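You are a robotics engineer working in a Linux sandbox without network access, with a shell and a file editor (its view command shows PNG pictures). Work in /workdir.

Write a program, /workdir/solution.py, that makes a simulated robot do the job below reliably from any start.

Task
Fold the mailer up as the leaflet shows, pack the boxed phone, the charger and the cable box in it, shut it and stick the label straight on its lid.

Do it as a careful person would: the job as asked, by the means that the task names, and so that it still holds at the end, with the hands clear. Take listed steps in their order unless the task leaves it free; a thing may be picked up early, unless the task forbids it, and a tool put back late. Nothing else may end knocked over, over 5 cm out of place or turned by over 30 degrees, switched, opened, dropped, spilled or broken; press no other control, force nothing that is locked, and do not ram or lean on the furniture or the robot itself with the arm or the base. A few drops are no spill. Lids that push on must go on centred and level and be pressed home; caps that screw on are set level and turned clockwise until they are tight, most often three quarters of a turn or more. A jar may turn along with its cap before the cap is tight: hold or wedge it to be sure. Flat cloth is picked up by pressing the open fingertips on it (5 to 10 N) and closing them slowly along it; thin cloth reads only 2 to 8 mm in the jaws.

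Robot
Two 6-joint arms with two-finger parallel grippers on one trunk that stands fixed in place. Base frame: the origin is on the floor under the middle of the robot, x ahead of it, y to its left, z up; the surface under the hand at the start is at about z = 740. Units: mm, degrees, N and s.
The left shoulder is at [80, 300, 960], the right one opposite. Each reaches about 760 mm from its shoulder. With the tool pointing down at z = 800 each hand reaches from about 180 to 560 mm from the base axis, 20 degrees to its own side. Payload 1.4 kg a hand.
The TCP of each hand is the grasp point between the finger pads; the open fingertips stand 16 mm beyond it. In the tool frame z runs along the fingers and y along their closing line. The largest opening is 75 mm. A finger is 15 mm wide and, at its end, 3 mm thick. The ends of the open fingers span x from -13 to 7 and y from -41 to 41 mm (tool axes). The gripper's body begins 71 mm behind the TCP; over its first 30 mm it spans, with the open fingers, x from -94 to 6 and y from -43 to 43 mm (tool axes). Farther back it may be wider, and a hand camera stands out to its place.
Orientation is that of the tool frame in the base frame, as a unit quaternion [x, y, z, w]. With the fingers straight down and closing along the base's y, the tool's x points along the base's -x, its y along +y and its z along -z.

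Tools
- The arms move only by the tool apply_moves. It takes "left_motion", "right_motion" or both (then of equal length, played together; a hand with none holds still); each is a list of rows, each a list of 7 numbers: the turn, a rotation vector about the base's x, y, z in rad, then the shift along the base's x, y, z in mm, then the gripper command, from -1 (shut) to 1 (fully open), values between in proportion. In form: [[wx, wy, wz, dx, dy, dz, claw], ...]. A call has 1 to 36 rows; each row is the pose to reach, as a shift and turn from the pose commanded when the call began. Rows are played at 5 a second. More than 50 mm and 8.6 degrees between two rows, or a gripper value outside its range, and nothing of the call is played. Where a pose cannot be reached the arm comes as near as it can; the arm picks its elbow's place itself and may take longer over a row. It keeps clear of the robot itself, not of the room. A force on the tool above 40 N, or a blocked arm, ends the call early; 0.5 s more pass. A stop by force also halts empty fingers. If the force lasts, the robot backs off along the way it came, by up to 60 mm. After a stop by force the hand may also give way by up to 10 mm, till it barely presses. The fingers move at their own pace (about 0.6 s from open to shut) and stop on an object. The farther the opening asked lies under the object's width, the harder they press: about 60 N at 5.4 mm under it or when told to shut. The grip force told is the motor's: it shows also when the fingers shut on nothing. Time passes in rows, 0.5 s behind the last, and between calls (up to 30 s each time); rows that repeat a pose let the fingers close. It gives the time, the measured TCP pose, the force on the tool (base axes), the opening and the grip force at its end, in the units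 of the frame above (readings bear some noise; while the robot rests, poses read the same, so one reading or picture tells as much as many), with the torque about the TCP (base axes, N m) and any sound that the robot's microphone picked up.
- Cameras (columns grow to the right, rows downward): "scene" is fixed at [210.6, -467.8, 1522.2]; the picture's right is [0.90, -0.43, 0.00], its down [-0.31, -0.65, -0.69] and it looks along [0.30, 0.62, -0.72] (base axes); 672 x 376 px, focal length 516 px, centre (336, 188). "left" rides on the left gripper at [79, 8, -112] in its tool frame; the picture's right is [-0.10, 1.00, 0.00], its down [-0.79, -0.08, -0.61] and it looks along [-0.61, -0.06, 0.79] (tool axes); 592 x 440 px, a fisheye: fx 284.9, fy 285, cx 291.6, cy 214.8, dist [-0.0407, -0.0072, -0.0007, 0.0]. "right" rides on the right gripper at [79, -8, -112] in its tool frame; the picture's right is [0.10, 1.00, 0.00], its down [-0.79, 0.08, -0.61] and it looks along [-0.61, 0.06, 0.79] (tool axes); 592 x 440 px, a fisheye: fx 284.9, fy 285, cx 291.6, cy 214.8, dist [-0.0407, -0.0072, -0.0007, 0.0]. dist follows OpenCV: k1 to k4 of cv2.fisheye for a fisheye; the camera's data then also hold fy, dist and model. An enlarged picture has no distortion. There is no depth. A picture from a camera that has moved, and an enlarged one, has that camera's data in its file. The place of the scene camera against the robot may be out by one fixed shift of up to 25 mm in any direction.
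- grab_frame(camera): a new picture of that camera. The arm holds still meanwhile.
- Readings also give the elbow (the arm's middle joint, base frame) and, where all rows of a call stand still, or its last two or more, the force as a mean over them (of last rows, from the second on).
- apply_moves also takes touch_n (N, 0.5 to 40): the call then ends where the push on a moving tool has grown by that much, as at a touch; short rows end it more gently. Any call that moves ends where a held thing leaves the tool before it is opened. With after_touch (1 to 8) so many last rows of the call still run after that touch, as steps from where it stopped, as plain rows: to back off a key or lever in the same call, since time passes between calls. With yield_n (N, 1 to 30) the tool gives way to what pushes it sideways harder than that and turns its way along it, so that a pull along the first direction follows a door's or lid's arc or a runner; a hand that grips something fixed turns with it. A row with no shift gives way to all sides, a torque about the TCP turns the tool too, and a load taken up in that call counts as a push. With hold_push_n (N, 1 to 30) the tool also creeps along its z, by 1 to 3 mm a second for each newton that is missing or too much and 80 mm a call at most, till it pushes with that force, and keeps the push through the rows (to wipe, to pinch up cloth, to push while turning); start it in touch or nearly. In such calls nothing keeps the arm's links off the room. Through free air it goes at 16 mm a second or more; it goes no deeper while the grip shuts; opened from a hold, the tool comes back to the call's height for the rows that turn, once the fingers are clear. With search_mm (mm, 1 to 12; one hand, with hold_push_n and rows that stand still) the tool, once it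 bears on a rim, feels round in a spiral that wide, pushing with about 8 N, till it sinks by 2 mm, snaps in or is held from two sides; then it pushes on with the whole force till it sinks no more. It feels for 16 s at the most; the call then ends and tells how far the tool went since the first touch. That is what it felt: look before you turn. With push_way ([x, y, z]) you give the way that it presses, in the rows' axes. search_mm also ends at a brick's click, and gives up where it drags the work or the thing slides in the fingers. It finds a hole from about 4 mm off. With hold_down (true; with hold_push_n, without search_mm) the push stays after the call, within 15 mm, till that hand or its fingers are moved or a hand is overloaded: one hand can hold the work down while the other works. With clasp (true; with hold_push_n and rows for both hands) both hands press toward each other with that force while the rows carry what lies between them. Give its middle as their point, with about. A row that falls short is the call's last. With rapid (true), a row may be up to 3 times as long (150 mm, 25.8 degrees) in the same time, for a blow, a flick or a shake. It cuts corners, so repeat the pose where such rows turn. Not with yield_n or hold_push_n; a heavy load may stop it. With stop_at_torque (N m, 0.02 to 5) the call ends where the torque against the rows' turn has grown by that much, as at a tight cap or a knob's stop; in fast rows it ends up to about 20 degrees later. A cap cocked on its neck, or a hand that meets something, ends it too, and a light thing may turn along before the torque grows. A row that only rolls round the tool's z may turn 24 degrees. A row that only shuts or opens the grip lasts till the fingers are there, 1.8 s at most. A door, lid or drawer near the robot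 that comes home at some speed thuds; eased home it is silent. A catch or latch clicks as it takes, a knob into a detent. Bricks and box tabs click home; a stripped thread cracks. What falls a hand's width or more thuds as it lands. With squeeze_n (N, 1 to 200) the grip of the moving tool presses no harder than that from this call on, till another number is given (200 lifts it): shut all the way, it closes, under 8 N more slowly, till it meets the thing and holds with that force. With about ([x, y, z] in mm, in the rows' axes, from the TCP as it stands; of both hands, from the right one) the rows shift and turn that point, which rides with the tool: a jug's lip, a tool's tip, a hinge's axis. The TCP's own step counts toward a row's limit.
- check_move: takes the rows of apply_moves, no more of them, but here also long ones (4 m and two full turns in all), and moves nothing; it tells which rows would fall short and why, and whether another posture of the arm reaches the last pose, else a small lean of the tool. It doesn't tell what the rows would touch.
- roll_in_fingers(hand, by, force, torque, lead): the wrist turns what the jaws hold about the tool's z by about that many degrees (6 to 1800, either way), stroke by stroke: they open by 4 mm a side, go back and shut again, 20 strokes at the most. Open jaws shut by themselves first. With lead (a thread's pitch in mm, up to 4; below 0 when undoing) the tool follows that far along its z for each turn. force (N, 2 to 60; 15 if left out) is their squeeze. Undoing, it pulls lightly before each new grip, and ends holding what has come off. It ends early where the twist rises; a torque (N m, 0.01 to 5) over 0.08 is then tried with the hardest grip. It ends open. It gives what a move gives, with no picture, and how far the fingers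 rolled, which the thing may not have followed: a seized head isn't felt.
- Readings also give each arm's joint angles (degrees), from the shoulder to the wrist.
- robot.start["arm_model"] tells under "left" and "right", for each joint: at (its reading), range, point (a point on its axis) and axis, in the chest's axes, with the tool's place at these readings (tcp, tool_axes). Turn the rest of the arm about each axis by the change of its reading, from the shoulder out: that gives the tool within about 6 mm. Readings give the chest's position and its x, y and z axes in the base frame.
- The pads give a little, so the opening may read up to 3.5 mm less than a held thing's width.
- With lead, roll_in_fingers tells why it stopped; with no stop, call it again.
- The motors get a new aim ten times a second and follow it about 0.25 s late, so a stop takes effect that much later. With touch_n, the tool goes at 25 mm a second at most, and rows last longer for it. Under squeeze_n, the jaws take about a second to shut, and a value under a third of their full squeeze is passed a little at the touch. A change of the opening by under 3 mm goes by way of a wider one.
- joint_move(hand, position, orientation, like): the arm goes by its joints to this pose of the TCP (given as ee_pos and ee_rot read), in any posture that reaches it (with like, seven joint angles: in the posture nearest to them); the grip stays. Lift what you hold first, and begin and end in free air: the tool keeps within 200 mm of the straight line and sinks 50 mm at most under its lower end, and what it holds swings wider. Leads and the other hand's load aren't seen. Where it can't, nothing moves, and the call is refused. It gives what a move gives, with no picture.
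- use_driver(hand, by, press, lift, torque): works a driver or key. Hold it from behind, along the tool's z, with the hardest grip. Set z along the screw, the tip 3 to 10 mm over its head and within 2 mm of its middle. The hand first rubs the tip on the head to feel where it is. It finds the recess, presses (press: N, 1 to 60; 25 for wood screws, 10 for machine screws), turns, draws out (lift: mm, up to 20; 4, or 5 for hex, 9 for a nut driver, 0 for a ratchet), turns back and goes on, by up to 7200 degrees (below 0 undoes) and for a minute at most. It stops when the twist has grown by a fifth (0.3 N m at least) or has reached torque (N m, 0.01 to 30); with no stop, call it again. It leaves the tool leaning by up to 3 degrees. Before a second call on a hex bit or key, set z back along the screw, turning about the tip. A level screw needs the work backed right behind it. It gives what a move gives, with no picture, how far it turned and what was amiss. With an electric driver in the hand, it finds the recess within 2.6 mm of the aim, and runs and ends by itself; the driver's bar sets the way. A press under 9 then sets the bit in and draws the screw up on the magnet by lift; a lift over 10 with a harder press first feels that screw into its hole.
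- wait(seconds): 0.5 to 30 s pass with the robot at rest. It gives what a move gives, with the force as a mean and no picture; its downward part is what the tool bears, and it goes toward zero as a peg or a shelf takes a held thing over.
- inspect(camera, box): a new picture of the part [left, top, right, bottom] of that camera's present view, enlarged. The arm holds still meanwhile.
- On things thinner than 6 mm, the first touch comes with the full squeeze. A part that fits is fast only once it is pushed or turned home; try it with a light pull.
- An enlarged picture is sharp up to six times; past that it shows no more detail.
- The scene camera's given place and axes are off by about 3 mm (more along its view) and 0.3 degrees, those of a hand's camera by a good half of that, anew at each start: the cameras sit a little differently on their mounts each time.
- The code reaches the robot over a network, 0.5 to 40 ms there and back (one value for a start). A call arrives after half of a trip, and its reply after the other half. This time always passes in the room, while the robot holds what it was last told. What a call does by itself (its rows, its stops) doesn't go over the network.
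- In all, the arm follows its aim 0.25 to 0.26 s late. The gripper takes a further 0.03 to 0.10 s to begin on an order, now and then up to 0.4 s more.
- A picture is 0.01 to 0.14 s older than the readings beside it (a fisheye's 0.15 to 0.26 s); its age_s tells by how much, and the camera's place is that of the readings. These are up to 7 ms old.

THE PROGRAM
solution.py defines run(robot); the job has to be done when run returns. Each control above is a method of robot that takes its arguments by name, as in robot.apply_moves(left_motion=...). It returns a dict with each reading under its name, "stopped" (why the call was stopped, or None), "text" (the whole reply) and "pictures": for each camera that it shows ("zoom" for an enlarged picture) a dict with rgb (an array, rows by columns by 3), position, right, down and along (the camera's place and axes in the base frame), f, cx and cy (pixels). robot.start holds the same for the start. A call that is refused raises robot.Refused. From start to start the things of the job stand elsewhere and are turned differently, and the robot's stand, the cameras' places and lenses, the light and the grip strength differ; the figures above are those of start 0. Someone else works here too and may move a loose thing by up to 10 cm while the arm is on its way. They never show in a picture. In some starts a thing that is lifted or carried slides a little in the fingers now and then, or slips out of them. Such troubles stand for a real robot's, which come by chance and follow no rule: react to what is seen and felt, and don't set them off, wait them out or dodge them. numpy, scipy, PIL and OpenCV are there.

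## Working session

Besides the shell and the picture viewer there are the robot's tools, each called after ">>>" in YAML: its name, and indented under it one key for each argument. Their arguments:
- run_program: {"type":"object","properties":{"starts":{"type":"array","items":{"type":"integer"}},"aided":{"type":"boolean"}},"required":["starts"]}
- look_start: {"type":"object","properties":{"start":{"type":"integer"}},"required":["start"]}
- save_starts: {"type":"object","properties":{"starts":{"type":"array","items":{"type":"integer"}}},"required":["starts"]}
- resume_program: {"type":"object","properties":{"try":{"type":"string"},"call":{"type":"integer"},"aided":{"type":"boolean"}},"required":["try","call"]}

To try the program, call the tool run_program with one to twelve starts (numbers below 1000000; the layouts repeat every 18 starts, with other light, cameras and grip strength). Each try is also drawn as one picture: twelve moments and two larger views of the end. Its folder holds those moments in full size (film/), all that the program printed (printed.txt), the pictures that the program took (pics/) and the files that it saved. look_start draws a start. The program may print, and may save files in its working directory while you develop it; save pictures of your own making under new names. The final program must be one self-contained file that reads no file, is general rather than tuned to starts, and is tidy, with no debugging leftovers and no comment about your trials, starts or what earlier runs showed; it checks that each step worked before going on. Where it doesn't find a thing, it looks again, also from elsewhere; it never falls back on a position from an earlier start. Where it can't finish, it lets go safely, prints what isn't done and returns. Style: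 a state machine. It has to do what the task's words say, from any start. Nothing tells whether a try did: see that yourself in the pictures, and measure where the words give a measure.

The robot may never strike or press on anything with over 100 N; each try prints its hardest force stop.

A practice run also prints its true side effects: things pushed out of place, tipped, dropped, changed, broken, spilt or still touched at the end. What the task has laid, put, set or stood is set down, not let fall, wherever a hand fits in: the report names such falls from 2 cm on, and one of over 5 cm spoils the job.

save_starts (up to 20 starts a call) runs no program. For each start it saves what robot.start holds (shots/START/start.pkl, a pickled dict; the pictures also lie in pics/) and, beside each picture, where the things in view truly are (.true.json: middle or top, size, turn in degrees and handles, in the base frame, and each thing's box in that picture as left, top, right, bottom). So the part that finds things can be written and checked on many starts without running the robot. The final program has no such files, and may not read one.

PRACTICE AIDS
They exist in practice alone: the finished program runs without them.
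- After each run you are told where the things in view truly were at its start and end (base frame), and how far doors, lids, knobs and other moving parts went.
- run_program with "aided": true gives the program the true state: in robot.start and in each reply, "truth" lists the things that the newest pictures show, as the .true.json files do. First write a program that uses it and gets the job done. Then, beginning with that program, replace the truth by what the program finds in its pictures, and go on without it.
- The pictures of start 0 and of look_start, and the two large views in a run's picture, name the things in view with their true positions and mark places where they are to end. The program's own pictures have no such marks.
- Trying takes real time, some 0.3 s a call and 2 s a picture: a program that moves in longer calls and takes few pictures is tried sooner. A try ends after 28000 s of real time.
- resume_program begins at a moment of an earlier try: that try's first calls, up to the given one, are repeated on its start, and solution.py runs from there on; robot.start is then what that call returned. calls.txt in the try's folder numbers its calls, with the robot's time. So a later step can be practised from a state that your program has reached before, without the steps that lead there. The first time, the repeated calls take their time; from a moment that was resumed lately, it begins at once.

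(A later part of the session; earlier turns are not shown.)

```bash
cd /workdir && cat runs/074_start10/printed.txt | cut -c1-220 | head -60; cat src/h_pack.py src/i_shut.py
```

```text
phone left 0.2 tip[-298. -86. 4.] az-84 tilt1 x[ 0.1 -1. -0. ] -> tip[ 1. 4. 76.] az-180 tilt1 x[-1. -0. -0.]
  weight [-0.2 -0.2 -0.1] 55.6
cable box left 3.2 tip[-190. 126. 7.] az-169 tilt34 x[-0.8 -0.2 -0.6] -> tip[34. 4. 99.] az-180 tilt34 x[-0.8 -0. -0.6]
  weight [ 0.2 -0.2  0.1] 33.0
charger left 0.0 tip[-295. 74. 4.] az90 tilt0 x[ 0. -1. 0.] -> tip[-44. 4. 96.] az0 tilt0 x[-1. -0. 0.]
  weight [-0.   0.  -0.6] 0.0
packed #303 true: topL=83 lid=-17 innerL=96 outerL=90 beL=90 feL=90 back=85 front=87 [381, -7, 741, -88, 0] L[-44.2   5.4  94.9] R[281.7 -69.8 174.3]
== CK packed call 304 t=590 cpu=4
wingL left 0.2 tip[-128. 109. 120.] az-166 tilt60 x[-0.3 -0.5 -0.8] -> tip[-56. 63. 130.] az-166 tilt60 x[-0.3 -0.5 -0.8] 
  hold right 1.3 tip[ 5. 95. 183.] az-0 tilt34 x[ 0.8 -0. -0.6] -> tip[ 5. 95. 183.] az-0 tilt34 x[ 0.8 -0. -0.6] 0.0
wingL #327 true: flap=24 wingL=89 lid=-17 topL=83 beL=90 outerL=90 innerL=96 back=85 feL=90 [384, -7, 741, -87, 0] L[-138.9   52.5  161.5] R[  3.6 105.4 179.2]
wingR right 0.2 tip[132. 111. 119.] az-26 tilt57 x[ 0.3 -0.6 -0.8] -> tip[ 58. 66. 132.] az-26 tilt57 x[ 0.3 -0.6 -0.8] 
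  hold left 1.4 tip[-11. 95. 183.] az-180 tilt34 x[-0.8 -0. -0.6] -> tip[-45. 54. 212.] az-134 tilt53 x[-0.8 0.4 -0.4] 0.0
wingR #351 true: flap=22 wingR=91 lid=-16 wingL=89 topR=80 beR=90 outerR=90 innerR=99 feR=90 back=85 [384, -6, 741, -88, 0] L[-12.2 102.4 181.8] R[134.3  43.6 161.6]
  mailer moved [-88.  384.  -12.9]
flap #355 true: wingR=91 flap=62 wingL=89 topR=80 lid=-18 beR=90 outerR=90 innerR=99 feR=90 topL=83 [395, -12, 741, -87, 0] L[-41.9  55.8 216.5] R[135.3  41.5 161.3]
  mailer moved [-88.  384.  -12.9]
== CK wings call 356 t=691 cpu=11
tuck left 0.9 tip[-16. 89. 197.] az-180 tilt29 x[-0.8 0.3 -0.5] -> tip[-25. -80. 105.] az-136 tilt43 x[-0.8 0.5 -0.3] 
  hold right 114.4 tip[10. 78. 9.] az12 tilt47 x[ 0.1 -1. 0.2] -> tip[10. 64. 1.] az12 tilt47 x[ 0.1 -1. 0.2]
    left 0.9 tip[-16. 89. 197.] az-180 tilt29 x[-0.8 0.3 -0.5] -> tip[-25. -80. 105.] az-136 tilt43 x[-0.8 0.5 -0.3]
    margin [14. 21. 23. 37. 51. 60. 49. 43. 39. 38. 37. 33.] worst q [ 29.  40.  50.  74.  66. -68.] table 80.0 {}
    card lid:63 lid:34 lid:26 lid:25 lid:26 lid:25 lid:23 lid:20 lid:18 lid:16 lid:15 lid:33
    right 114.4 tip[10. 78. 9.] az12 tilt47 x[ 0.1 -1. 0.2] -> tip[10. 64. 1.] az12 tilt47 x[ 0.1 -1. 0.2]
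    margin [28. 28. 28.] worst q [13. 67. 52. 60. 43. 10.] table 8.0 {}
    card lid:1 lid:-7 lid:-7
Traceback (most recent call last):
  File "solution.py", line 13, in run
    checkpoint(job,'packed'); do_wings(job); checkpoint(job,'wings'); do_tuck(job); checkpoint(job,'shut')
                                                                      ~~~~~~~^^^^^
  File "/workdir/dbg.py", line 201, in do_tuck
    if work.cost+hold.cost>100: why(job,work); why(job,hold); raise Trouble('no way')
                                                              ^^^^^^^^^^^^^^^^^^^^^^^
core.Trouble: no way

# ---------------------------------------------------------------- packing

# The goods in the order of packing: their size, and where their foot is to stand in the mailer, long side along u.
GOODS = {"phone": ((56, 130, 20), (0, 4, 1.5)), "cable box": ((34, 80, 18), (25, 4, 21.5)), "charger": ((40, 48, 26), (-44, 4, 21.5))}


class Packer(Hands):
    """The handgrips that put the goods into the mailer."""

    def packing_way(self, name):
        size, foot = GOODS[name]

        def build(flip, lean, about):
            G = self.rig.boxes[name][0]
            P = self.world.mailer @ pose(vec(*foot) + UP * size[2] / 2, yaw_turn(90 if about > 0 else -90))
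            R = axes(-leaning(vec(0, 1, 0), lean, UP, 0), (flip, 0, 0))
            L = on_toe(vec(0, -6 * np.tan(np.radians(lean)), 4 - size[2] / 2), R)
            wide, loose = min(size[0] + 30, 75), size[0] + 9
            take, put = Stop(G @ L, wide, touch=(name,)), Stop(P @ L, size[0], touch=("base", *GOODS))
            return (lean / 20) ** 2, [shifted(take, 60 * UP), take, shifted(take, 85 * UP, size[0]), shifted(put, 70 * UP), put,
                                      shifted(put, 0, loose), shifted(put, 70 * UP, loose)]
        return self.best_way(build, [(-50, 50), (-1, 1)], count=40)

    def take(self, way, name):
        rig, hand, arm = self.rig, way.hand, self.rig.arms[way.hand]
        above, take, lifted = way.build()[:3]
        rig.go(hand, [shifted(take, 8 * UP)], 110)
        rig.go(hand, [take], 40)
        rig.follow({hand: [shifted(take, 0, 0)]}, 5, squeeze_n=40)
        G, half = rig.boxes[name]
        arm.load = inverse(take.T) @ G, half
        rig.go(hand, [shifted(lifted, 0, 0)], 110)

    def put(self, way, name):
        rig, hand, arm = self.rig, way.hand, self.rig.arms[way.hand]
        put, loose, clear = way.build()[4:]
        rig.go(hand, [shifted(put, 45 * UP, 0)], 80)
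        rig.settle(hand, 1.5, 2)
        rig.go(hand, [shifted(put, 6 * UP, 0)], 70)
        rig.go(hand, [shifted(put, -2 * UP, 0)], 15)
        rig.boxes[name], arm.load = (put.T @ arm.load[0], arm.load[1]), None
        rig.follow({hand: [shifted(loose, -2 * UP)]}, 3, squeeze_n=200)
        rig.go(hand, [clear], 110)

# ---------------------------------------------------------------- shutting

class Closer(Folder):
    """The handgrips that fold the lid's wings and flap and shut the mailer."""

    def clamp_plan(self, bend=None):
        """What holds the open lid by its flap. With bend, it goes on to fold the flap so far, the lid leaning back."""
        world = self.world

        def build(flip, u, lean):
            def stop(lid, flap, grip=0):
                shape = {"lid": lid, "flap": flap}
                frames = world.frames(**shape)
                T = frames["flap"] @ tip_at(vec(u, 246, 0), axes((np.tan(np.radians(lean)), -1, 0), flip * UP))
                (crease, axis), moment = hinge_line(frames, "flap"), crease_moment("flap", 0, flap)
                force, arm = frames["lid"][:3, :3] @ vec(0, -6, -moment / 100), crease - apply(T, TIP)
                return Stop(T, grip, force, shape, ("lid", "flap"), axis * moment + cross(arm - axis * (arm @ axis), force))
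            shut = stop(-12, 102 - world.angles["back"])
            round_it = Stop(shut.T, 70, touch=shut.touch)
            stops = [shifted(round_it, 55), round_it, shut]
            if bend:
                loose = stop(-15, crease_rest(bend) + 4)
                loose = Stop(loose.T, 30, shape=loose.shape, touch=loose.touch)
                stops += [stop(*step) for step in ((-20, 40), (-25, 62), (-25, 84), (-25, bend))] + [loose, shifted(loose, 60)]
            return (u / 40) ** 2 + (lean / 30) ** 2, stops
        return build, [(-45, 45), (-42, 42)]

    def bend(self, way, seconds):
        rig, hand = self.rig, way.hand
        *stops, loose, clear = way.build()[3:]
        rig.make_room(hand, stops)
        rig.go(hand, stops, 60)
        self.pause(seconds)
        rig.go(hand, [shifted(stops[-2], 0), shifted(loose, 0, 0), loose, clear], 90)
        rig.busy.discard(hand)
        self.holding = None
        for name, angle in loose.shape.items():
            self.world.expect(name, angle, 8)

    def wing_plan(self, end):
        s = SIGN[end]
        return self.push_plan("wing" + end, "wing" + end, ((134.8 * s, 170), (134.8 * s, 198)), 143, 16)

    # Tucking in: the lid's angle, the flap's, and the share of the hand's forward lean.
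    TUCK = [(5, 68, 0.1), (22, 78, 0.25), (36, 88, 0.5), (46, 97, 0.75), (54, 105, 0.9), (62, 106, 1), (69, 105, 1), (74, 103, 1)]

    def tuck_plan(self):
        """What draws the lid down with one fingertip on the flap, and so guides the flap in behind the front wall."""
        world = self.world

        def build(flip, u, forward, aside, roll):
            M, rest, stops = world.mailer, world.angles, []
            for lid, flap, lean in [(rest["lid"], rest["flap"], 0)] + self.TUCK:
                shape = {"lid": lid, "flap": flap}
                F = world.frames(**shape)["flap"]
                R = turn(M[:3, 0] * forward * lean) @ axes(-leaning(M[:3, 0], aside, UP, 0), flip * M[:3, :3] @ polar(roll))
                normal = crease_moment("flap", rest["flap"], flap) / 32
                along = (crease_moment("lid", rest["lid"], lid) - normal * (32 + 112 * polar(flap)[0])) / (112 * polar(flap)[1])
                press = F[:3, :3] @ vec(0, np.clip(along, -0.5 * normal, 0.5 * normal), normal + 0.01)
                p = self.bearing(F[None], "flap", apply(F, (u, 260, 0))[None], R, -F[None, :3, 2])[0][0]
                stops.append(Stop(tip_at(p, R), 0, press, shape, ("flap", "front")))
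            back = shifted(shifted(stops[-1], 15 * (UP - M[:3, 1])), 30)
            square = min(stop.T[:3, 2] @ world.frames(**stop.shape)["flap"][:3, 2] for stop in stops)
            return shortfall(square, 0.35, 0.7) + (u / 30) ** 2, [shifted(stops[0], 45), shifted(stops[0], 10)] + stops + [back]
        return build, [(-30, 30), (30, 65), (-45, 45), (-90, 90)]

    def backstop_way(self, work):
        """A way to stand shut fingers on the table behind the mailer, in line with the push of a way of work."""
        M = self.world.mailer
        line = apply(inverse(M), apply(work.stops[-2].T, TIP))[0]

        def build(flip, u, aside, behind, roll):
            M = self.world.mailer
            R = axes(-leaning(M[:3, 0], aside, M[:3, 1], behind), flip * polar(roll))
            down = Stop(on_toe(apply(M, (line + u, 61, -HALF_CARD)), R), press=-self.HOLD_FORCE * UP, touch=("back", "base"))
            low = apply(inverse(M) @ down.T, GRIPPER_AT[:16])
            cost = shortfall((low[TIPS:, 1] - 0.06 * low[TIPS:, 2]).min() - low[:TIPS, 1].min(), -2, 2)
            down.T[:3, 3] += M[:3, 1] * (58 - low[:TIPS, 1].min())
            behind_it = shifted(down, 14 * M[:3, 1] + 8 * UP)
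            return cost + (u / 12) ** 2, [shifted(behind_it, 70), behind_it, down]
        return self.best_way(build, [(-20, 20), (-58, 58), (0, 35), (-90, 90)], [OTHER[work.hand]],
                             lambda way: self.crowding(work, way), 120)

    def back_up(self, way):
        above, behind, down = way.build()
        self.rig.travel(way.hand, [above, behind, down])
        self.rig.go(way.hand, [behind], 90)
        self.land(way.hand, down)
        self.grasped(way.hand)

    def tuck(self, way):
        rig, hand = self.rig, way.hand
        above, ready, *stops, back = way.build()
        rig.go(hand, [ready, shifted(stops[0], 0)], 60)
        reached = self.drive(hand, stops[1:])
        self.braced(hand, [shifted(stops[-1], 0), back], 60)
        for name, angle in reached.shape.items():
            self.world.expect(name, angle, 8)

    def lid_way(self, places):
        """A way to press shut fingertips on the lid at places, and so down to the walls."""
        def build(flip, a, b, roll):
            M, shut = self.world.mailer, {"lid": 180 - self.world.angles["back"], "flap": 90}
            R = axes(-leaning(M[:3, 0], a, M[:3, 1], b), flip * polar(roll))
            stops = []
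            for u, v in places:
                on = Stop(on_toe(apply(self.world.frames()["lid"], (u, v, -HALF_CARD)), R), touch=("lid", "flap"))
                down = Stop(on_toe(apply(self.world.frames(**shut)["lid"], (u, v, -HALF_CARD)), R), 0, -14 * UP, shut, ("lid", "flap", "front"))
                stops += [shifted(on, 25 * UP), on, down]
            return (a * a + b * b) / 900, stops
        return self.best_way(build, [(-30, 30), (-30, 10), (-90, 90)], [hand for hand in HANDS if hand != self.holding], count=30)

    def press_home(self, way):
        above, on, down = way.build()
        self.rig.go(way.hand, [shifted(on, 4 * UP)], 60)
        self.rig.go(way.hand, [Stop(down.T, 0, down.press / 3), sunk(down, down.press)], 25)
        self.pause(3)
        self.rig.go(way.hand, [shifted(down, 0), above], 60)
        for name, angle in down.shape.items():
            self.world.expect(name, angle, 4)
```

View /workdir/runs/074_start10/film.png

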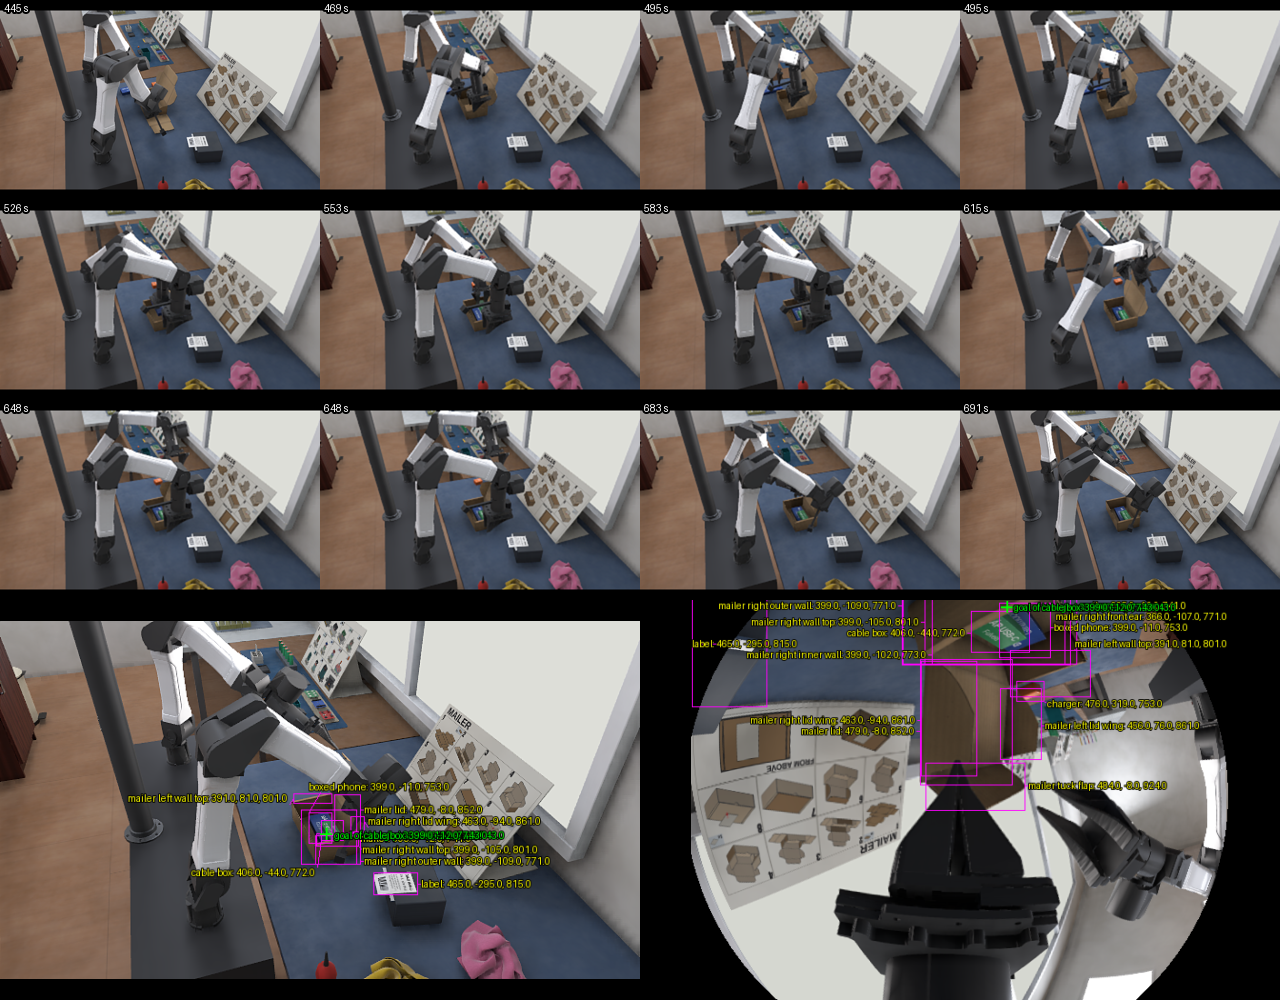

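```bash
cd /workdir
cat src/g_fold.py
```

```text
# ---------------------------------------------------------------- handgrips

def leaning(first, a, second, b):
    """Direction from fingertips to wrist, a and b degrees off the upright toward two level directions."""
    return unit(UP + first * np.tan(np.radians(a)) + second * np.tan(np.radians(b)))


def on_toe(p, R, y=0.0):
    """Tool pose that puts the lower corner of a finger's end at p; y is that finger's place on the closing line."""
    return tip_at(p + UP * 1.7 * abs(R[2, 1]) * (y == 0), R, vec(1 - 5.5 * np.clip(R[2, 0] / 0.15, -1, 1), y, 16))


def shifted(stop, by, grip=None):
    """The stop without its press, moved by a vector, or by so many millimetres back along the fingers."""
    shift = by if np.ndim(by) else -by * stop.T[:3, 2]
    return Stop(pose(stop.T[:3, 3] + shift, stop.T[:3, :3]), stop.grip if grip is None else grip, shape=stop.shape, touch=stop.touch)


def sunk(stop, press):
    """The stop a little under the surface that it lies on, so that the joints' friction is taken up downward."""
    return Stop(pose(stop.T[:3, 3] - 3 * UP, stop.T[:3, :3]), stop.grip, press, torque=stop.torque)


def crease_rest(fold):
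    """The angle that a crease springs back to once it has been held at a fold for some seconds."""
    return max(0.63 * (fold - 11), 0)


def crease_fold(rest):
    return rest / 0.63 + 11


def crease_moment(name, rest, angle):
    """What it takes, in N mm, to bend a crease from its rest: it is soft up to its former fold, and yields from there.
    Folded far over, a wall bears on the side panels with its ears."""
    poly, panel = PANELS[name]["poly"], PANELS[name]
    at_crease = poly[np.abs((poly - panel["hinge"][:2]) @ panel["out"][:2]) < 0.5]
    strength = 1.15 if name.startswith(("top", "inner")) else 1.9
    moment = strength * np.ptp(at_crease @ panel["axis"][:2]) * np.clip((angle - rest) / max(crease_fold(rest) - rest, 17), 0, 1)
    return moment + (name in ("front", "back")) * np.clip(30 * (angle - 132), 0, 500)


def hinge_line(frames, name):
    """A point on a crease, and the direction about which it folds."""
    return apply(frames[name], PANELS[name]["hinge"]), frames[name][:3, :3] @ PANELS[name]["axis"]


class Way:
    """A rated way for one hand. build() gives its stops for the mailer's newest known place."""

    def __init__(self, hand, build, stops, posture, cost):
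        self.hand, self.build, self.stops, self.posture, self.cost = hand, build, stops, posture, cost
        self.told = self.held = None

    def beginning(self, count):
        """The same way with no more than its first stops to be kept clear."""
        return Way(self.hand, self.build, self.stops[:count], self.posture.beginning(count), self.cost)


class Hands:
    """Plans ways for the hands, and lets one of them hold the mailer down while the other works."""

    HOLD_FORCE = 18.0

    def __init__(self, rig):
        self.rig, self.world = rig, rig.world
        self.holding = self.holding_press = None

    def tip(self, hand):
        return apply(self.world.tool(hand), TIP)

    def best_way(self, build, bounds, hands=HANDS, beside=None, count=60):
        """The best way, of either hand and either roll, that build(flip, *x) -> (cost, stops) gives within bounds.
        beside(way) tells what it costs to take it together with a way of the other hand."""
        found, clouds = [], {}
        for hand, flip in itertools.product(hands, (1, -1)):
            def cost(x, hand=hand, flip=flip):
                own, stops = build(flip, *x)
                rated, posture = self.rig.rate(hand, stops, clouds)
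                way = Way(hand, lambda: build(flip, *x)[1], stops, posture, own + rated)
                return way.cost + (beside(way) if beside else 0), way
            found.append(search(cost, bounds, self.rig.rng, count, min([cost for cost, _ in found], default=np.inf)))
        return min(found, key=lambda item: item[0])[1]

    def crowding(self, work, hold):
        """Cost of a way of work taken while the other hand stays at the end of its way."""
        if max(work.cost, hold.cost) >= PROHIBITIVE:
            return 2 * PROHIBITIVE
        work.told = work.told or self.rig.commanded(work.hand, work.stops)
        hold.held = hold.held or (Posture(self.rig.arms[hold.hand], hold.posture.q[-1], 0), self.rig.commanded(hold.hand, hold.stops[-1:]))
        cost = shortfall(work.posture.from_arm(hold.held[0]), 4, 20) + shortfall(work.told.from_arm(hold.held[1]), 12, 35)
        if "base" not in hold.stops[-1].touch:
            return cost
        M = inverse(self.world.mailer)
        at, force = apply(M, [apply(stop.T, TIP) for stop in work.stops]), np.array([M[:3, :3] @ stop.press for stop in work.stops])
        foot, down = apply(M, apply(hold.stops[-1].T, TIP)), self.HOLD_FORCE - force[:, 2]
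        moment = cross(at - foot, force)
        pressure = foot[:2] + moment[:, [1, 0]] * (1, -1) / down[:, None]
        return cost + shortfall((125, 57) - np.abs(pressure), -8, 15) + shortfall(32 - np.abs(moment[:, 2]) / down, -8, 20)

    def hold_way(self, work):
        """The best way to press shut fingers on the base while the other hand takes a way of work."""
        shapes = list({tuple(stop.shape.items()): stop.shape for stop in work.stops}.values())
        under = ("base",) + tuple(name for name in ("outerL", "outerR") if self.world.angles[name] < 6 and name not in shapes[-1])
        span = [(108 if name in under else 80) * s for name, s in (("outerL", -1), ("outerR", 1))]

        def build(flip, u, v, a, b, roll):
            M = self.world.mailer
            T = on_toe(apply(M, (u, v, HALF_CARD)), axes(-leaning(M[:3, 0], a, M[:3, 1], b), flip * polar(roll)))
            down = [Stop(T, press=-self.HOLD_FORCE * UP, shape=shape, touch=under) for shape in shapes]
            return (a * a + b * b) / 2500 + 3 * (82 < abs(u) < 97), [shifted(shifted(down[0], 8 * UP), 70)] + down
        return self.best_way(build, [span, (-45, 45), (-48, 48), (-40, 40), (-90, 90)], [OTHER[work.hand]],
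                             lambda way: self.crowding(work, way), 120)

    def two_handed(self, build, bounds, hands=HANDS, held=None):
        """The best pair of a way of work and a way to hold the mailer down meanwhile, or for its first held stops."""
        pairs = []
        for work in sorted((self.best_way(build, bounds, [hand]).beginning(held) for hand in hands), key=lambda way: way.cost):
            for _ in range(3):
                if work.cost >= min([PROHIBITIVE] + [pair[0] - 2 for pair in pairs]):
                    break
                hold = self.hold_way(work)
                pairs.append((work.cost + hold.cost + self.crowding(work, hold), work, hold))
                if pairs[-1][0] > work.cost + 5:
                    work = self.best_way(build, bounds, [work.hand], lambda way: self.crowding(way.beginning(held), hold)).beginning(held)
                    pairs.append((work.cost + hold.cost + self.crowding(work, hold), work, hold))
                if pairs[-1][0] < 12:
                    return min(pairs, key=lambda pair: pair[0])
        return min(pairs, key=lambda pair: pair[0], default=(PROHIBITIVE, None, None))

    def land(self, hand, stop, settle=False):
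        """Set the fingertips down gently at a stop, then take up its press."""
        self.rig.go(hand, [shifted(stop, 5.5 * UP)], 45)
        if settle:
            self.rig.settle(hand, 1.2, 3)
        self.rig.go(hand, [shifted(stop, -3 * UP), sunk(stop, stop.press)], 10)

    def hold(self, way):
        above, down = way.build()[:2]
        self.release()
        self.rig.travel(way.hand, [above, down])
        self.rig.go(way.hand, [shifted(down, 16 * UP)], 100)
        self.land(way.hand, down)
        self.grasped(way.hand)

    def grasped(self, hand):
        """From now on this hand holds the mailer, with the press that it has."""
        self.holding, self.holding_press = hand, self.rig.here(hand).press
        self.rig.busy.add(hand)

    def pinch(self, way):
        """Take hold of the mailer by a wall."""
        above, round_it, shut = way.build()[:3]
        self.rig.go(way.hand, [round_it], 80)
        self.rig.follow({way.hand: [shifted(shut, 0)]}, 5)
        self.rig.go(way.hand, [shut], 20)
        self.grasped(way.hand)
        for name, angle in shut.shape.items():
            self.world.expect(name, angle, 2)

    def slide(self, yaw, x, y):
        """Slide the pinched mailer over the table to a new place."""
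        rig, world, hand = self.rig, self.world, self.holding
        held, before = rig.here(hand), world.mailer
        T = pose(vec(x, y, before[2, 3]), yaw_turn(yaw)) @ inverse(before) @ held.T
        rig.make_room(hand, [Stop(T)])
        rig.go(hand, [Stop(held.T), Stop(T), Stop(T, 0, held.press)], 90)
        world.x[30:33] = yaw, x, y
        world.loosen(2, 5)

    def release(self):
        if self.holding:
            down = self.rig.here(self.holding)
            if self.rig.arms[self.holding].opening > 1:
                self.rig.go(self.holding, [shifted(down, 0), shifted(down, 0, 30), shifted(down, 70, 30)], 90)
            else:
                self.rig.go(self.holding, [shifted(down, 0), shifted(down, 8 * UP), shifted(shifted(down, 8 * UP), 70)], 90)
        self.rig.busy.discard(self.holding)
        self.holding = None

    def braced(self, hand, stops, speed):
        """Take the working hand through its stops; the holding hand pushes back against its sideways press."""
        rows = {hand: self.rig.densify(hand, stops, speed)}
        if self.holding:
            down = self.rig.here(self.holding)
            rows[self.holding] = [Stop(down.T, 0, self.holding_press - (0.75, 0.75, 0) * row.press) for row in rows[hand]]
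        self.rig.follow(rows)

    def drive(self, hand, stops, speed=50.0):
        """Take the working hand through its stops. The press grows and falls with the fingertip's lag, and the hand goes
        on only when that is small. Returns the last stop that it reached."""
        share, k = 0.6, 0
        for _ in range(len(stops) + 9):
            stop, way = stops[k], unit(stops[k].press)
            self.braced(hand, [Stop(stop.T, stop.grip, share * stop.press)], speed)
            lag, planned = (apply(stop.T, TIP) - self.tip(hand)) @ way, max(np.linalg.norm(stop.press), 1.5)
            if k == len(stops) - 1 and lag < 3:
                return stop
            if lag > 25:
                break
            share = np.clip(share + 0.7 * lag * (self.rig.force_for(hand, way) @ way) / planned, 0.3, min(3, 22 / planned))
            k = min(k + (lag < 5), len(stops) - 1)
        return stops[max(k - 1, 0)]

    def pause(self, seconds):
        self.rig.take(self.rig.robot.wait(seconds=seconds))


class Folder(Hands):
    """The handgrips that fold the mailer's panels."""

    def prise_way(self, name, places, length, slack, tilt):
        """A way to raise a panel that lies on the table with one open gripper: one fingertip stands behind the crease,
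        the other squeezes against a cut edge, length from it, and the hand tilts. places are ranges along the crease."""
        world, panel = self.world, PANELS[name]

        def build(flip, side, f, lean):
            frames, rest = world.frames(), max(world.angles[name], 0)
            F, (low, high) = frames[panel["parent"]], places[min(int(side), len(places) - 1)]
            out, axis = F[:3, :3] @ panel["out"], F[:3, :3] @ panel["axis"]
            reach = length * polar(rest)[0] + HALF_CARD * polar(rest)[1]
            behind = min(10.0, 75 - slack - reach)
            span = behind + reach
            foot = apply(F, panel["hinge"] + np.abs(panel["axis"]) * (low + (high - low) * f) - behind * panel["out"]) + HALF_CARD * UP
            touch = tuple(NAMES[k] for k in panel["carries"]) + (panel["parent"], "base", "outerL", "outerR")

            def stop(angle, width, grip, down, moment):
                R = turn(axis * (angle - 2.5)) @ axes(-leaning(axis, lean, out, 0), flip * out)
                T = on_toe(foot, R, -flip * (width / 2 + 1))
                torque = cross(foot - apply(T, TIP), -down * UP) + axis * moment
                return Stop(T, grip, -down * UP, {name: rest + angle * span / reach}, touch, torque)
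            landing = stop(0, span + slack, span + slack, 18, -250)
            tilted = [stop(a, span, span, 24, 1.2 * crease_moment(name, rest, rest + 1.15 * a)) for a in np.linspace(0, tilt, 5)]
            return (lean / 14) ** 2, [shifted(landing, 22 * UP), landing] + tilted
        return self.best_way(build, [(0, len(places)), (0, 1), (-25, 25)], count=30)

    def prise(self, way, least, squeeze, seconds):
        """The fingers close to the opening least at the most, so that the standing one cannot slide over the crease.
        Where they meet no edge, they land again a little farther in."""
        rig, hand = self.rig, way.hand
        stops = way.build()
        inward = unit((stops[-1].T[:3, 3] - stops[2].T[:3, 3]) * (1, 1, 0))
        for step in (0, 5, 10):
            landing, *tilted = [Stop(shifted(stop, step * inward).T, stop.grip, stop.press, torque=stop.torque) for stop in stops[1:]]
            tilted = [Stop(stop.T, least, stop.press, torque=stop.torque) for stop in tilted]
            self.land(hand, landing, settle=True)
            rig.follow({hand: [Stop(rig.here(hand).T, least, landing.press, torque=landing.torque)]}, 6, squeeze_n=squeeze)
            if rig.arms[hand].squeeze > 3:
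                break
            rig.go(hand, [shifted(landing, 6 * UP, least)], 40)
        rig.go(hand, tilted, 22)
        self.pause(seconds)
        rig.go(hand, tilted[-2:1:-1], 40)
        rig.follow({hand: [shifted(tilted[2], 0, landing.grip)]}, 3, squeeze_n=200)
        rig.go(hand, [shifted(tilted[2], 25, landing.grip)], 70)

    def push_plan(self, name, on, edge, last, overlap, flex=None, first=None, drag=0.0):
        """What folds the crease name to the angle last with shut fingers, which reach behind an edge of the panel on.
        flex gives the angles by which the creases between the two give way meanwhile. With first, the panel will have
        been laid on the fingers at that angle. With drag, they draw it down by so many millimetres beyond a right angle."""
        world, ends = self.world, (vec(*edge[0], 0), vec(*edge[1], 0))
        across = cross(UP, unit(ends[1] - ends[0]))
        across *= np.sign((PANELS[on]["poly"].mean(0) - edge[0]) @ across[:2])

        def build(flip, f, a, b, roll):
            rest = world.angles[name]
            angles = np.linspace(first or rest, last, int((last - rest) / 14) + 2)
            moments = np.array([crease_moment(name, rest, angle) for angle in angles])
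            shapes = [{name: angle, **{k: world.angles[k] + give * moment / moments[-1] for k, give in (flex or {}).items()}}
                      for angle, moment in zip(angles, moments)]
            F = np.array([world.frames(**shape)[on] for shape in shapes])
            at, inward, normal = F[:, :3, :3] @ (ends[0] + (ends[1] - ends[0]) * f) + F[:, :3, 3], F[:, :3, :3] @ across, F[:, :3, 2]
            ahead = unit((inward[0] + normal[0]) * (1, 1, 0))
            R = axes(-leaning(-ahead, a, cross(UP, ahead), b), flip * yaw_turn(roll) @ ahead)
            facing, deep = normal @ R[:, 2], inward @ R[:, 2]
            along = units(R[:, 2] - np.maximum(facing, 0)[:, None] * (normal - inward))
            contact = units(normal * np.where(facing < 0, deep, 1)[:, None] - inward * np.minimum(facing, 0)[:, None])
            riding = np.clip((0.95 - (contact * normal).sum(1)) / 0.3, 0, 1)
            room = np.clip((at[:, 2] - world.table - 5) / np.maximum(-along[:, 2], 0.01), 1.0, overlap)
            p = at + along * (room + (room[0] - room) * riding)[:, None]
            p, shift = self.bearing(F, on, p, R, -contact)
            way = units(contact + normal * 0.8 + inward * 0.4 * (1 - riding)[:, None])
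            centre, axis = hinge_line(world.frames(), name)
            force = way * (moments / np.maximum(cross(p - centre, way) @ axis, 20))[:, None]
            sinking = drag * np.clip((angles - 80) / (last - 80), 0, 1)[:, None] * UP
            p, force = p - sinking, force - sinking / 6
            stops = [Stop(tip_at(tip, R), 0, press, shape, (on,)) for tip, press, shape in zip(p, force, shapes)]
            ready = shifted(stops[0], -10 * unit(contact[0] * (1, 1, 0.3)))
            cost = ((shift / 10) ** 2).mean()
            if first:
                return cost + shortfall(contact[0, 2], 0.7, 0.85), [shifted(stops[0], 50), shifted(stops[0], 0)] + stops
            cost += shortfall((along * inward).sum(1), 0.3, 0.7) + shortfall((contact * normal).sum(1), 0.2, 0.6)
            return cost + shortfall(p[:, 2] - world.table, 2, 4) + 10 * bool(drag) * shortfall(p[-1, 2] - world.table, 8, 13), [shifted(ready, 35), ready] + stops
        return build, [(0, 1), (-55, 62), (-55, 55), (-90, 90)]

    @staticmethod
    def bearing(F, name, p, R, away):
        """Fingertip places, moved from p along away, at which the gripper just touches a panel; how far they moved."""
        P = (CARD_POINTS[name] @ F[:, :3, :3].transpose(0, 2, 1) + (F[:, :3, 3] - p)[:, None]) @ R + TIP
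        step, shift = (away @ R)[:, None], np.full(len(p), 50.0)
        for _ in range(5):
            shift = np.maximum(shift - gripper_distance(P - step * shift[:, None, None], 0).min(1) + HALF_CARD, 3)
        return p + away * shift[:, None], shift

    def push(self, way, name, seconds):
        rig, hand = self.rig, way.hand
        above, ready, *stops = way.build()
        rig.go(hand, [ready, shifted(stops[0], 0)], 60)
        reached = self.drive(hand, stops[1:])
        self.pause(seconds)
        rest = max(crease_rest(reached.shape[name]), self.world.angles[name])
        back = [stop for stop in stops[::-1] if rest - 30 < stop.shape[name] <= reached.shape[name]]
        self.braced(hand, [shifted(stop, 0) for stop in back] + [shifted(back[-1], 45)], 90)
        self.world.expect(name, rest, 8)

    def lever_way(self, work):
        """A way to press the raised front wall flat, which levers the rest of the blank off the table."""
        def build(flip, u, a, b, roll):
            M = self.world.mailer
            R = axes(-leaning(M[:3, 0], a, M[:3, 1], b), flip * polar(roll))
            down = Stop(on_toe(apply(M, (u, -98, HALF_CARD)), R), press=-5 * UP, shape={"front": 0}, touch=("front",))
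            above = Stop(on_toe(apply(self.world.frames()["front"], (u, -100, HALF_CARD)) + 12 * UP, R), touch=("front",))
            return (a * a + b * b) / 2500 + (u / 60) ** 2, [above, down]
        waiting = work.beginning(2)
        return self.best_way(build, [(-75, 75), (-40, 40), (-20, 20), (-90, 90)], [OTHER[work.hand]],
                             lambda way: self.crowding(waiting, way))

    def on_lid(self, flip, u, lean, **shape):
        """The tool's pose when it reaches over the tuck flap, as deep as its lean allows, and pinches the lid."""
        F = self.world.frames(**shape)["lid"]
        v = 287 - polar(abs(lean)) @ (87, -6, 0)
        return F @ tip_at(vec(u, v, 0), axes((np.tan(np.radians(lean)), -1, 0), flip * UP))

    def crimp_plan(self, last):
        """What folds the half raised back wall to the angle last: the hand draws the lid upright, pinches it from above
        and pushes it down, so that the wall folds under it and the lid is left leaning back, out of the way."""
        world = self.world

        def build(flip, u, reaching, lean):
            rest, back = world.angles["back"], world.mailer[:3, 1]

            def stop(wall, lid, slant=None, grip=0):
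                shape = {"back": wall, "lid": lid}
                T, frames = self.on_lid(flip, u, lean, **shape), world.frames(**shape)
                if slant is None:
                    return Stop(T, grip, shape=shape, touch=("lid", "flap"))
                (crease, axis), foot, way = hinge_line(frames, "lid"), hinge_line(frames, "back")[0], slant * back - UP
                bent = np.clip(18 * lid, -320, 320)
                moment = crease_moment("back", rest, wall) - bent
                force, arm = (0.95 if wall == last else 0.7) * way * moment / (cross(crease - foot, way) @ axis), crease - apply(T, TIP)
                return Stop(T, grip, force, shape, ("lid", "flap"), axis * bent + cross(arm - axis * (arm @ axis), force))

            def fork(behind, below, **shape):
                edge = apply(world.frames(**shape)["flap"], (u, 280, 0))
                return Stop(tip_at(edge - back * behind + R[:, 2] * below, R), 75, shape=shape, touch=("lid", "flap"))
            R = self.on_lid(flip, u, reaching, back=90, lid=0)[:3, :3]
            upright = max(rest, 85)
            stops = [stop(*step) for step in ((98, 0, -1), (112, -8, -0.3), (128, -20, -0.1), (138, -30, 0), (last, -38, 0.1))]
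            left = {"back": crease_rest(last), "lid": -crease_rest(36)}
            taking = [fork(20, -18), fork(20, 35), stop(upright, 90 - upright, grip=24)]
            leaving = [stop(left["back"] + 5, -12), fork(-8, 35, **left), fork(-8, -18, **left)]
            return (u / 50) ** 2 + (reaching / 30) ** 2 + (lean / 12) ** 2, taking + stops + leaving
        return build, [(-55, 55), (-35, 35), (-25, 25)]

    def crimp(self, way, seconds):
        rig, hand = self.rig, way.hand
        above, fork, taken, *stops, upright, loose, clear = way.build()
        rig.go(hand, [fork, taken], 90)
        rig.follow({hand: [shifted(taken, 0, 0)]}, 5)
        self.braced(hand, stops[:2], 45)
        self.release()
        rig.make_room(hand, stops)
        rig.go(hand, stops[2:], 40)
        self.pause(seconds)
        rig.go(hand, [Stop(stop.T, 0, stop.press / 3, torque=stop.torque / 3) for stop in stops[-2:0:-1]] + [upright], 60)
        rig.go(hand, [shifted(upright, 0, 24), loose, clear], 110)
        for name, angle in clear.shape.items():
            self.world.expect(name, angle, 8)

    # Rolling a side over: the leading fingertip's u and height, the opening, the share of the hand's outward lean,
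    # the press outward and down, and the three creases.
    ROLL = [(228, 32, 0, 1, 0, 0, (14, 0, 0)), (195, 30, 0, 1, 0, 0, (26, 0, 0)), (172, 66, 0, 1, -0.6, -0.5, (42, 0, 0)),
            (147, 88, 0, 0.95, -0.6, -0.3, (60, 0, 0)), (122, 98, 0, 0.8, -0.6, 0, (77, 0, 0)), (98, 101, 0, 0.65, -0.8, 0, (90, 0, 0)),
            (80, 98, 10, 0.5, -0.9, 0.8, (90, 25, 0)), (64, 87, 40, 0.35, -0.4, 1.5, (90, 52, 0)), (56, 70, 62, 0.15, 0.3, 2, (90, 80, 0)),
            (55, 54, 60, 0, 0.6, 2.5, (90, 90, 10)), (58, 42, 52, 0, 0.4, 2.5, (90, 90, 30)), (62, 29, 46, 0, 0.4, 2.5, (90, 90, 48)),
            (66, 16, 40, 0, 0.4, 2, (90, 90, 62)), (78, 17, 22, 0, 0, 0, (90, 90, 76)), (88, 21, 10, 0, 0, 0, (90, 90, 90))]

    def roll_plan(self, end):
        """What rolls a side over the ears: one finger pushes it up from below and takes the inner wall round and down,
        while the other comes down outside the outer wall, till the two pinch the double wall."""
        s, names = SIGN[end], ("outer" + end, "top" + end, "inner" + end)
        touch = names + ("front ear" + end, "back ear" + end)

        def build(flip, v, forward, outward):
            M = self.world.mailer
            out, stops = s * M[:3, 0], []
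            for u, height, grip, lean, across, down, angles in self.ROLL:
                R = axes(-leaning(-M[:3, 1], forward * (0.3 + 0.7 * lean), out, outward * lean), flip * out)
                T = tip_at(apply(M, (s * u, v, height)), R, vec(1, -flip * grip / 2, 16))
                stops.append(Stop(T, grip, across * out - down * UP, dict(zip(names, angles)), touch))
            done = shifted(stops[-1], 0, 36)
            cost = ((v + 5) / 25) ** 2 + ((forward - 10) / 20) ** 2 + ((outward - 46) / 6) ** 2
            return cost, [shifted(stops[0], 60)] + stops + [done, shifted(done, 70)]
        return build, [(-30, 10), (-10, 30), (36, 54)]

    def tilted(self, stop, end, angle):
        """A stop of the hand that pinches the mailer, when it has tipped the end up by an angle."""
        M = self.world.mailer
        D = twist([*(-SIGN[end] * angle * M[:3, 1]), 0, 0, 0], apply(M, (-SIGN[end] * 97, 0, -HALF_CARD)))
        return Stop(D @ stop.T, 0, -2 * UP, stop.shape, NAMES)

    def pinch_plan(self, end):
        """What holds the mailer by its front wall, well away from one end, and can tip that end up."""
        s = SIGN[end]

        def build(flip, u, lean):
            shape = {"front": 87}
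            F, tip = self.world.frames()["front"], vec(-s * u, -88, 0)
            L = tip_at(tip, axes((s * np.tan(np.radians(lean)), 1, 0), flip * UP))
            round_it = Stop(F @ L, 30, touch=("front",))
            shut = Stop(self.world.frames(**shape)["front"] @ L, 0, -10 * UP, shape, ("front",))
            return ((lean - 20) / 25) ** 2 + ((u - 40) / 25) ** 2, [shifted(round_it, 60), round_it, shut, self.tilted(shut, end, 14), shut]
        return build, [(20, 70), (0, 45)]

    def roll(self, way, end):
        rig, hand, holder = self.rig, way.hand, self.holding
        above, *stops, loose, clear = way.build()
        held = rig.here(holder)
        rig.go(holder, [self.tilted(held, end, angle) for angle in (0, 14)], 60)
        rig.go(hand, stops[:2], 80)
        rig.go(holder, [self.tilted(held, end, 0), held], 50)
        rig.heard = ""
        for stop in stops[2:-1]:
            self.braced(hand, [stop], 50)
        rig.follow({hand: [shifted(stops[-1], 0, 0)]}, 3)
        rig.go(hand, [Stop(stops[-1].T, 0, -28 * UP)], 20)
        for grip in rig.arms[hand].opening - vec(1.2, 0.7, 0.4, 0.1):
            home = "click" in rig.heard
            rig.follow({hand: [Stop(stops[-1].T, g, -28 * UP) for g in (0, 0, grip)]}, 3)
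            if home:
                break
        rig.go(hand, [shifted(stops[-1], 0, 0)], 20)
        rig.follow({hand: [loose]}, 3, squeeze_n=200)
        rig.go(hand, [clear], 90)
        for name in loose.shape:
            self.world.expect(name, 90, 4)
```

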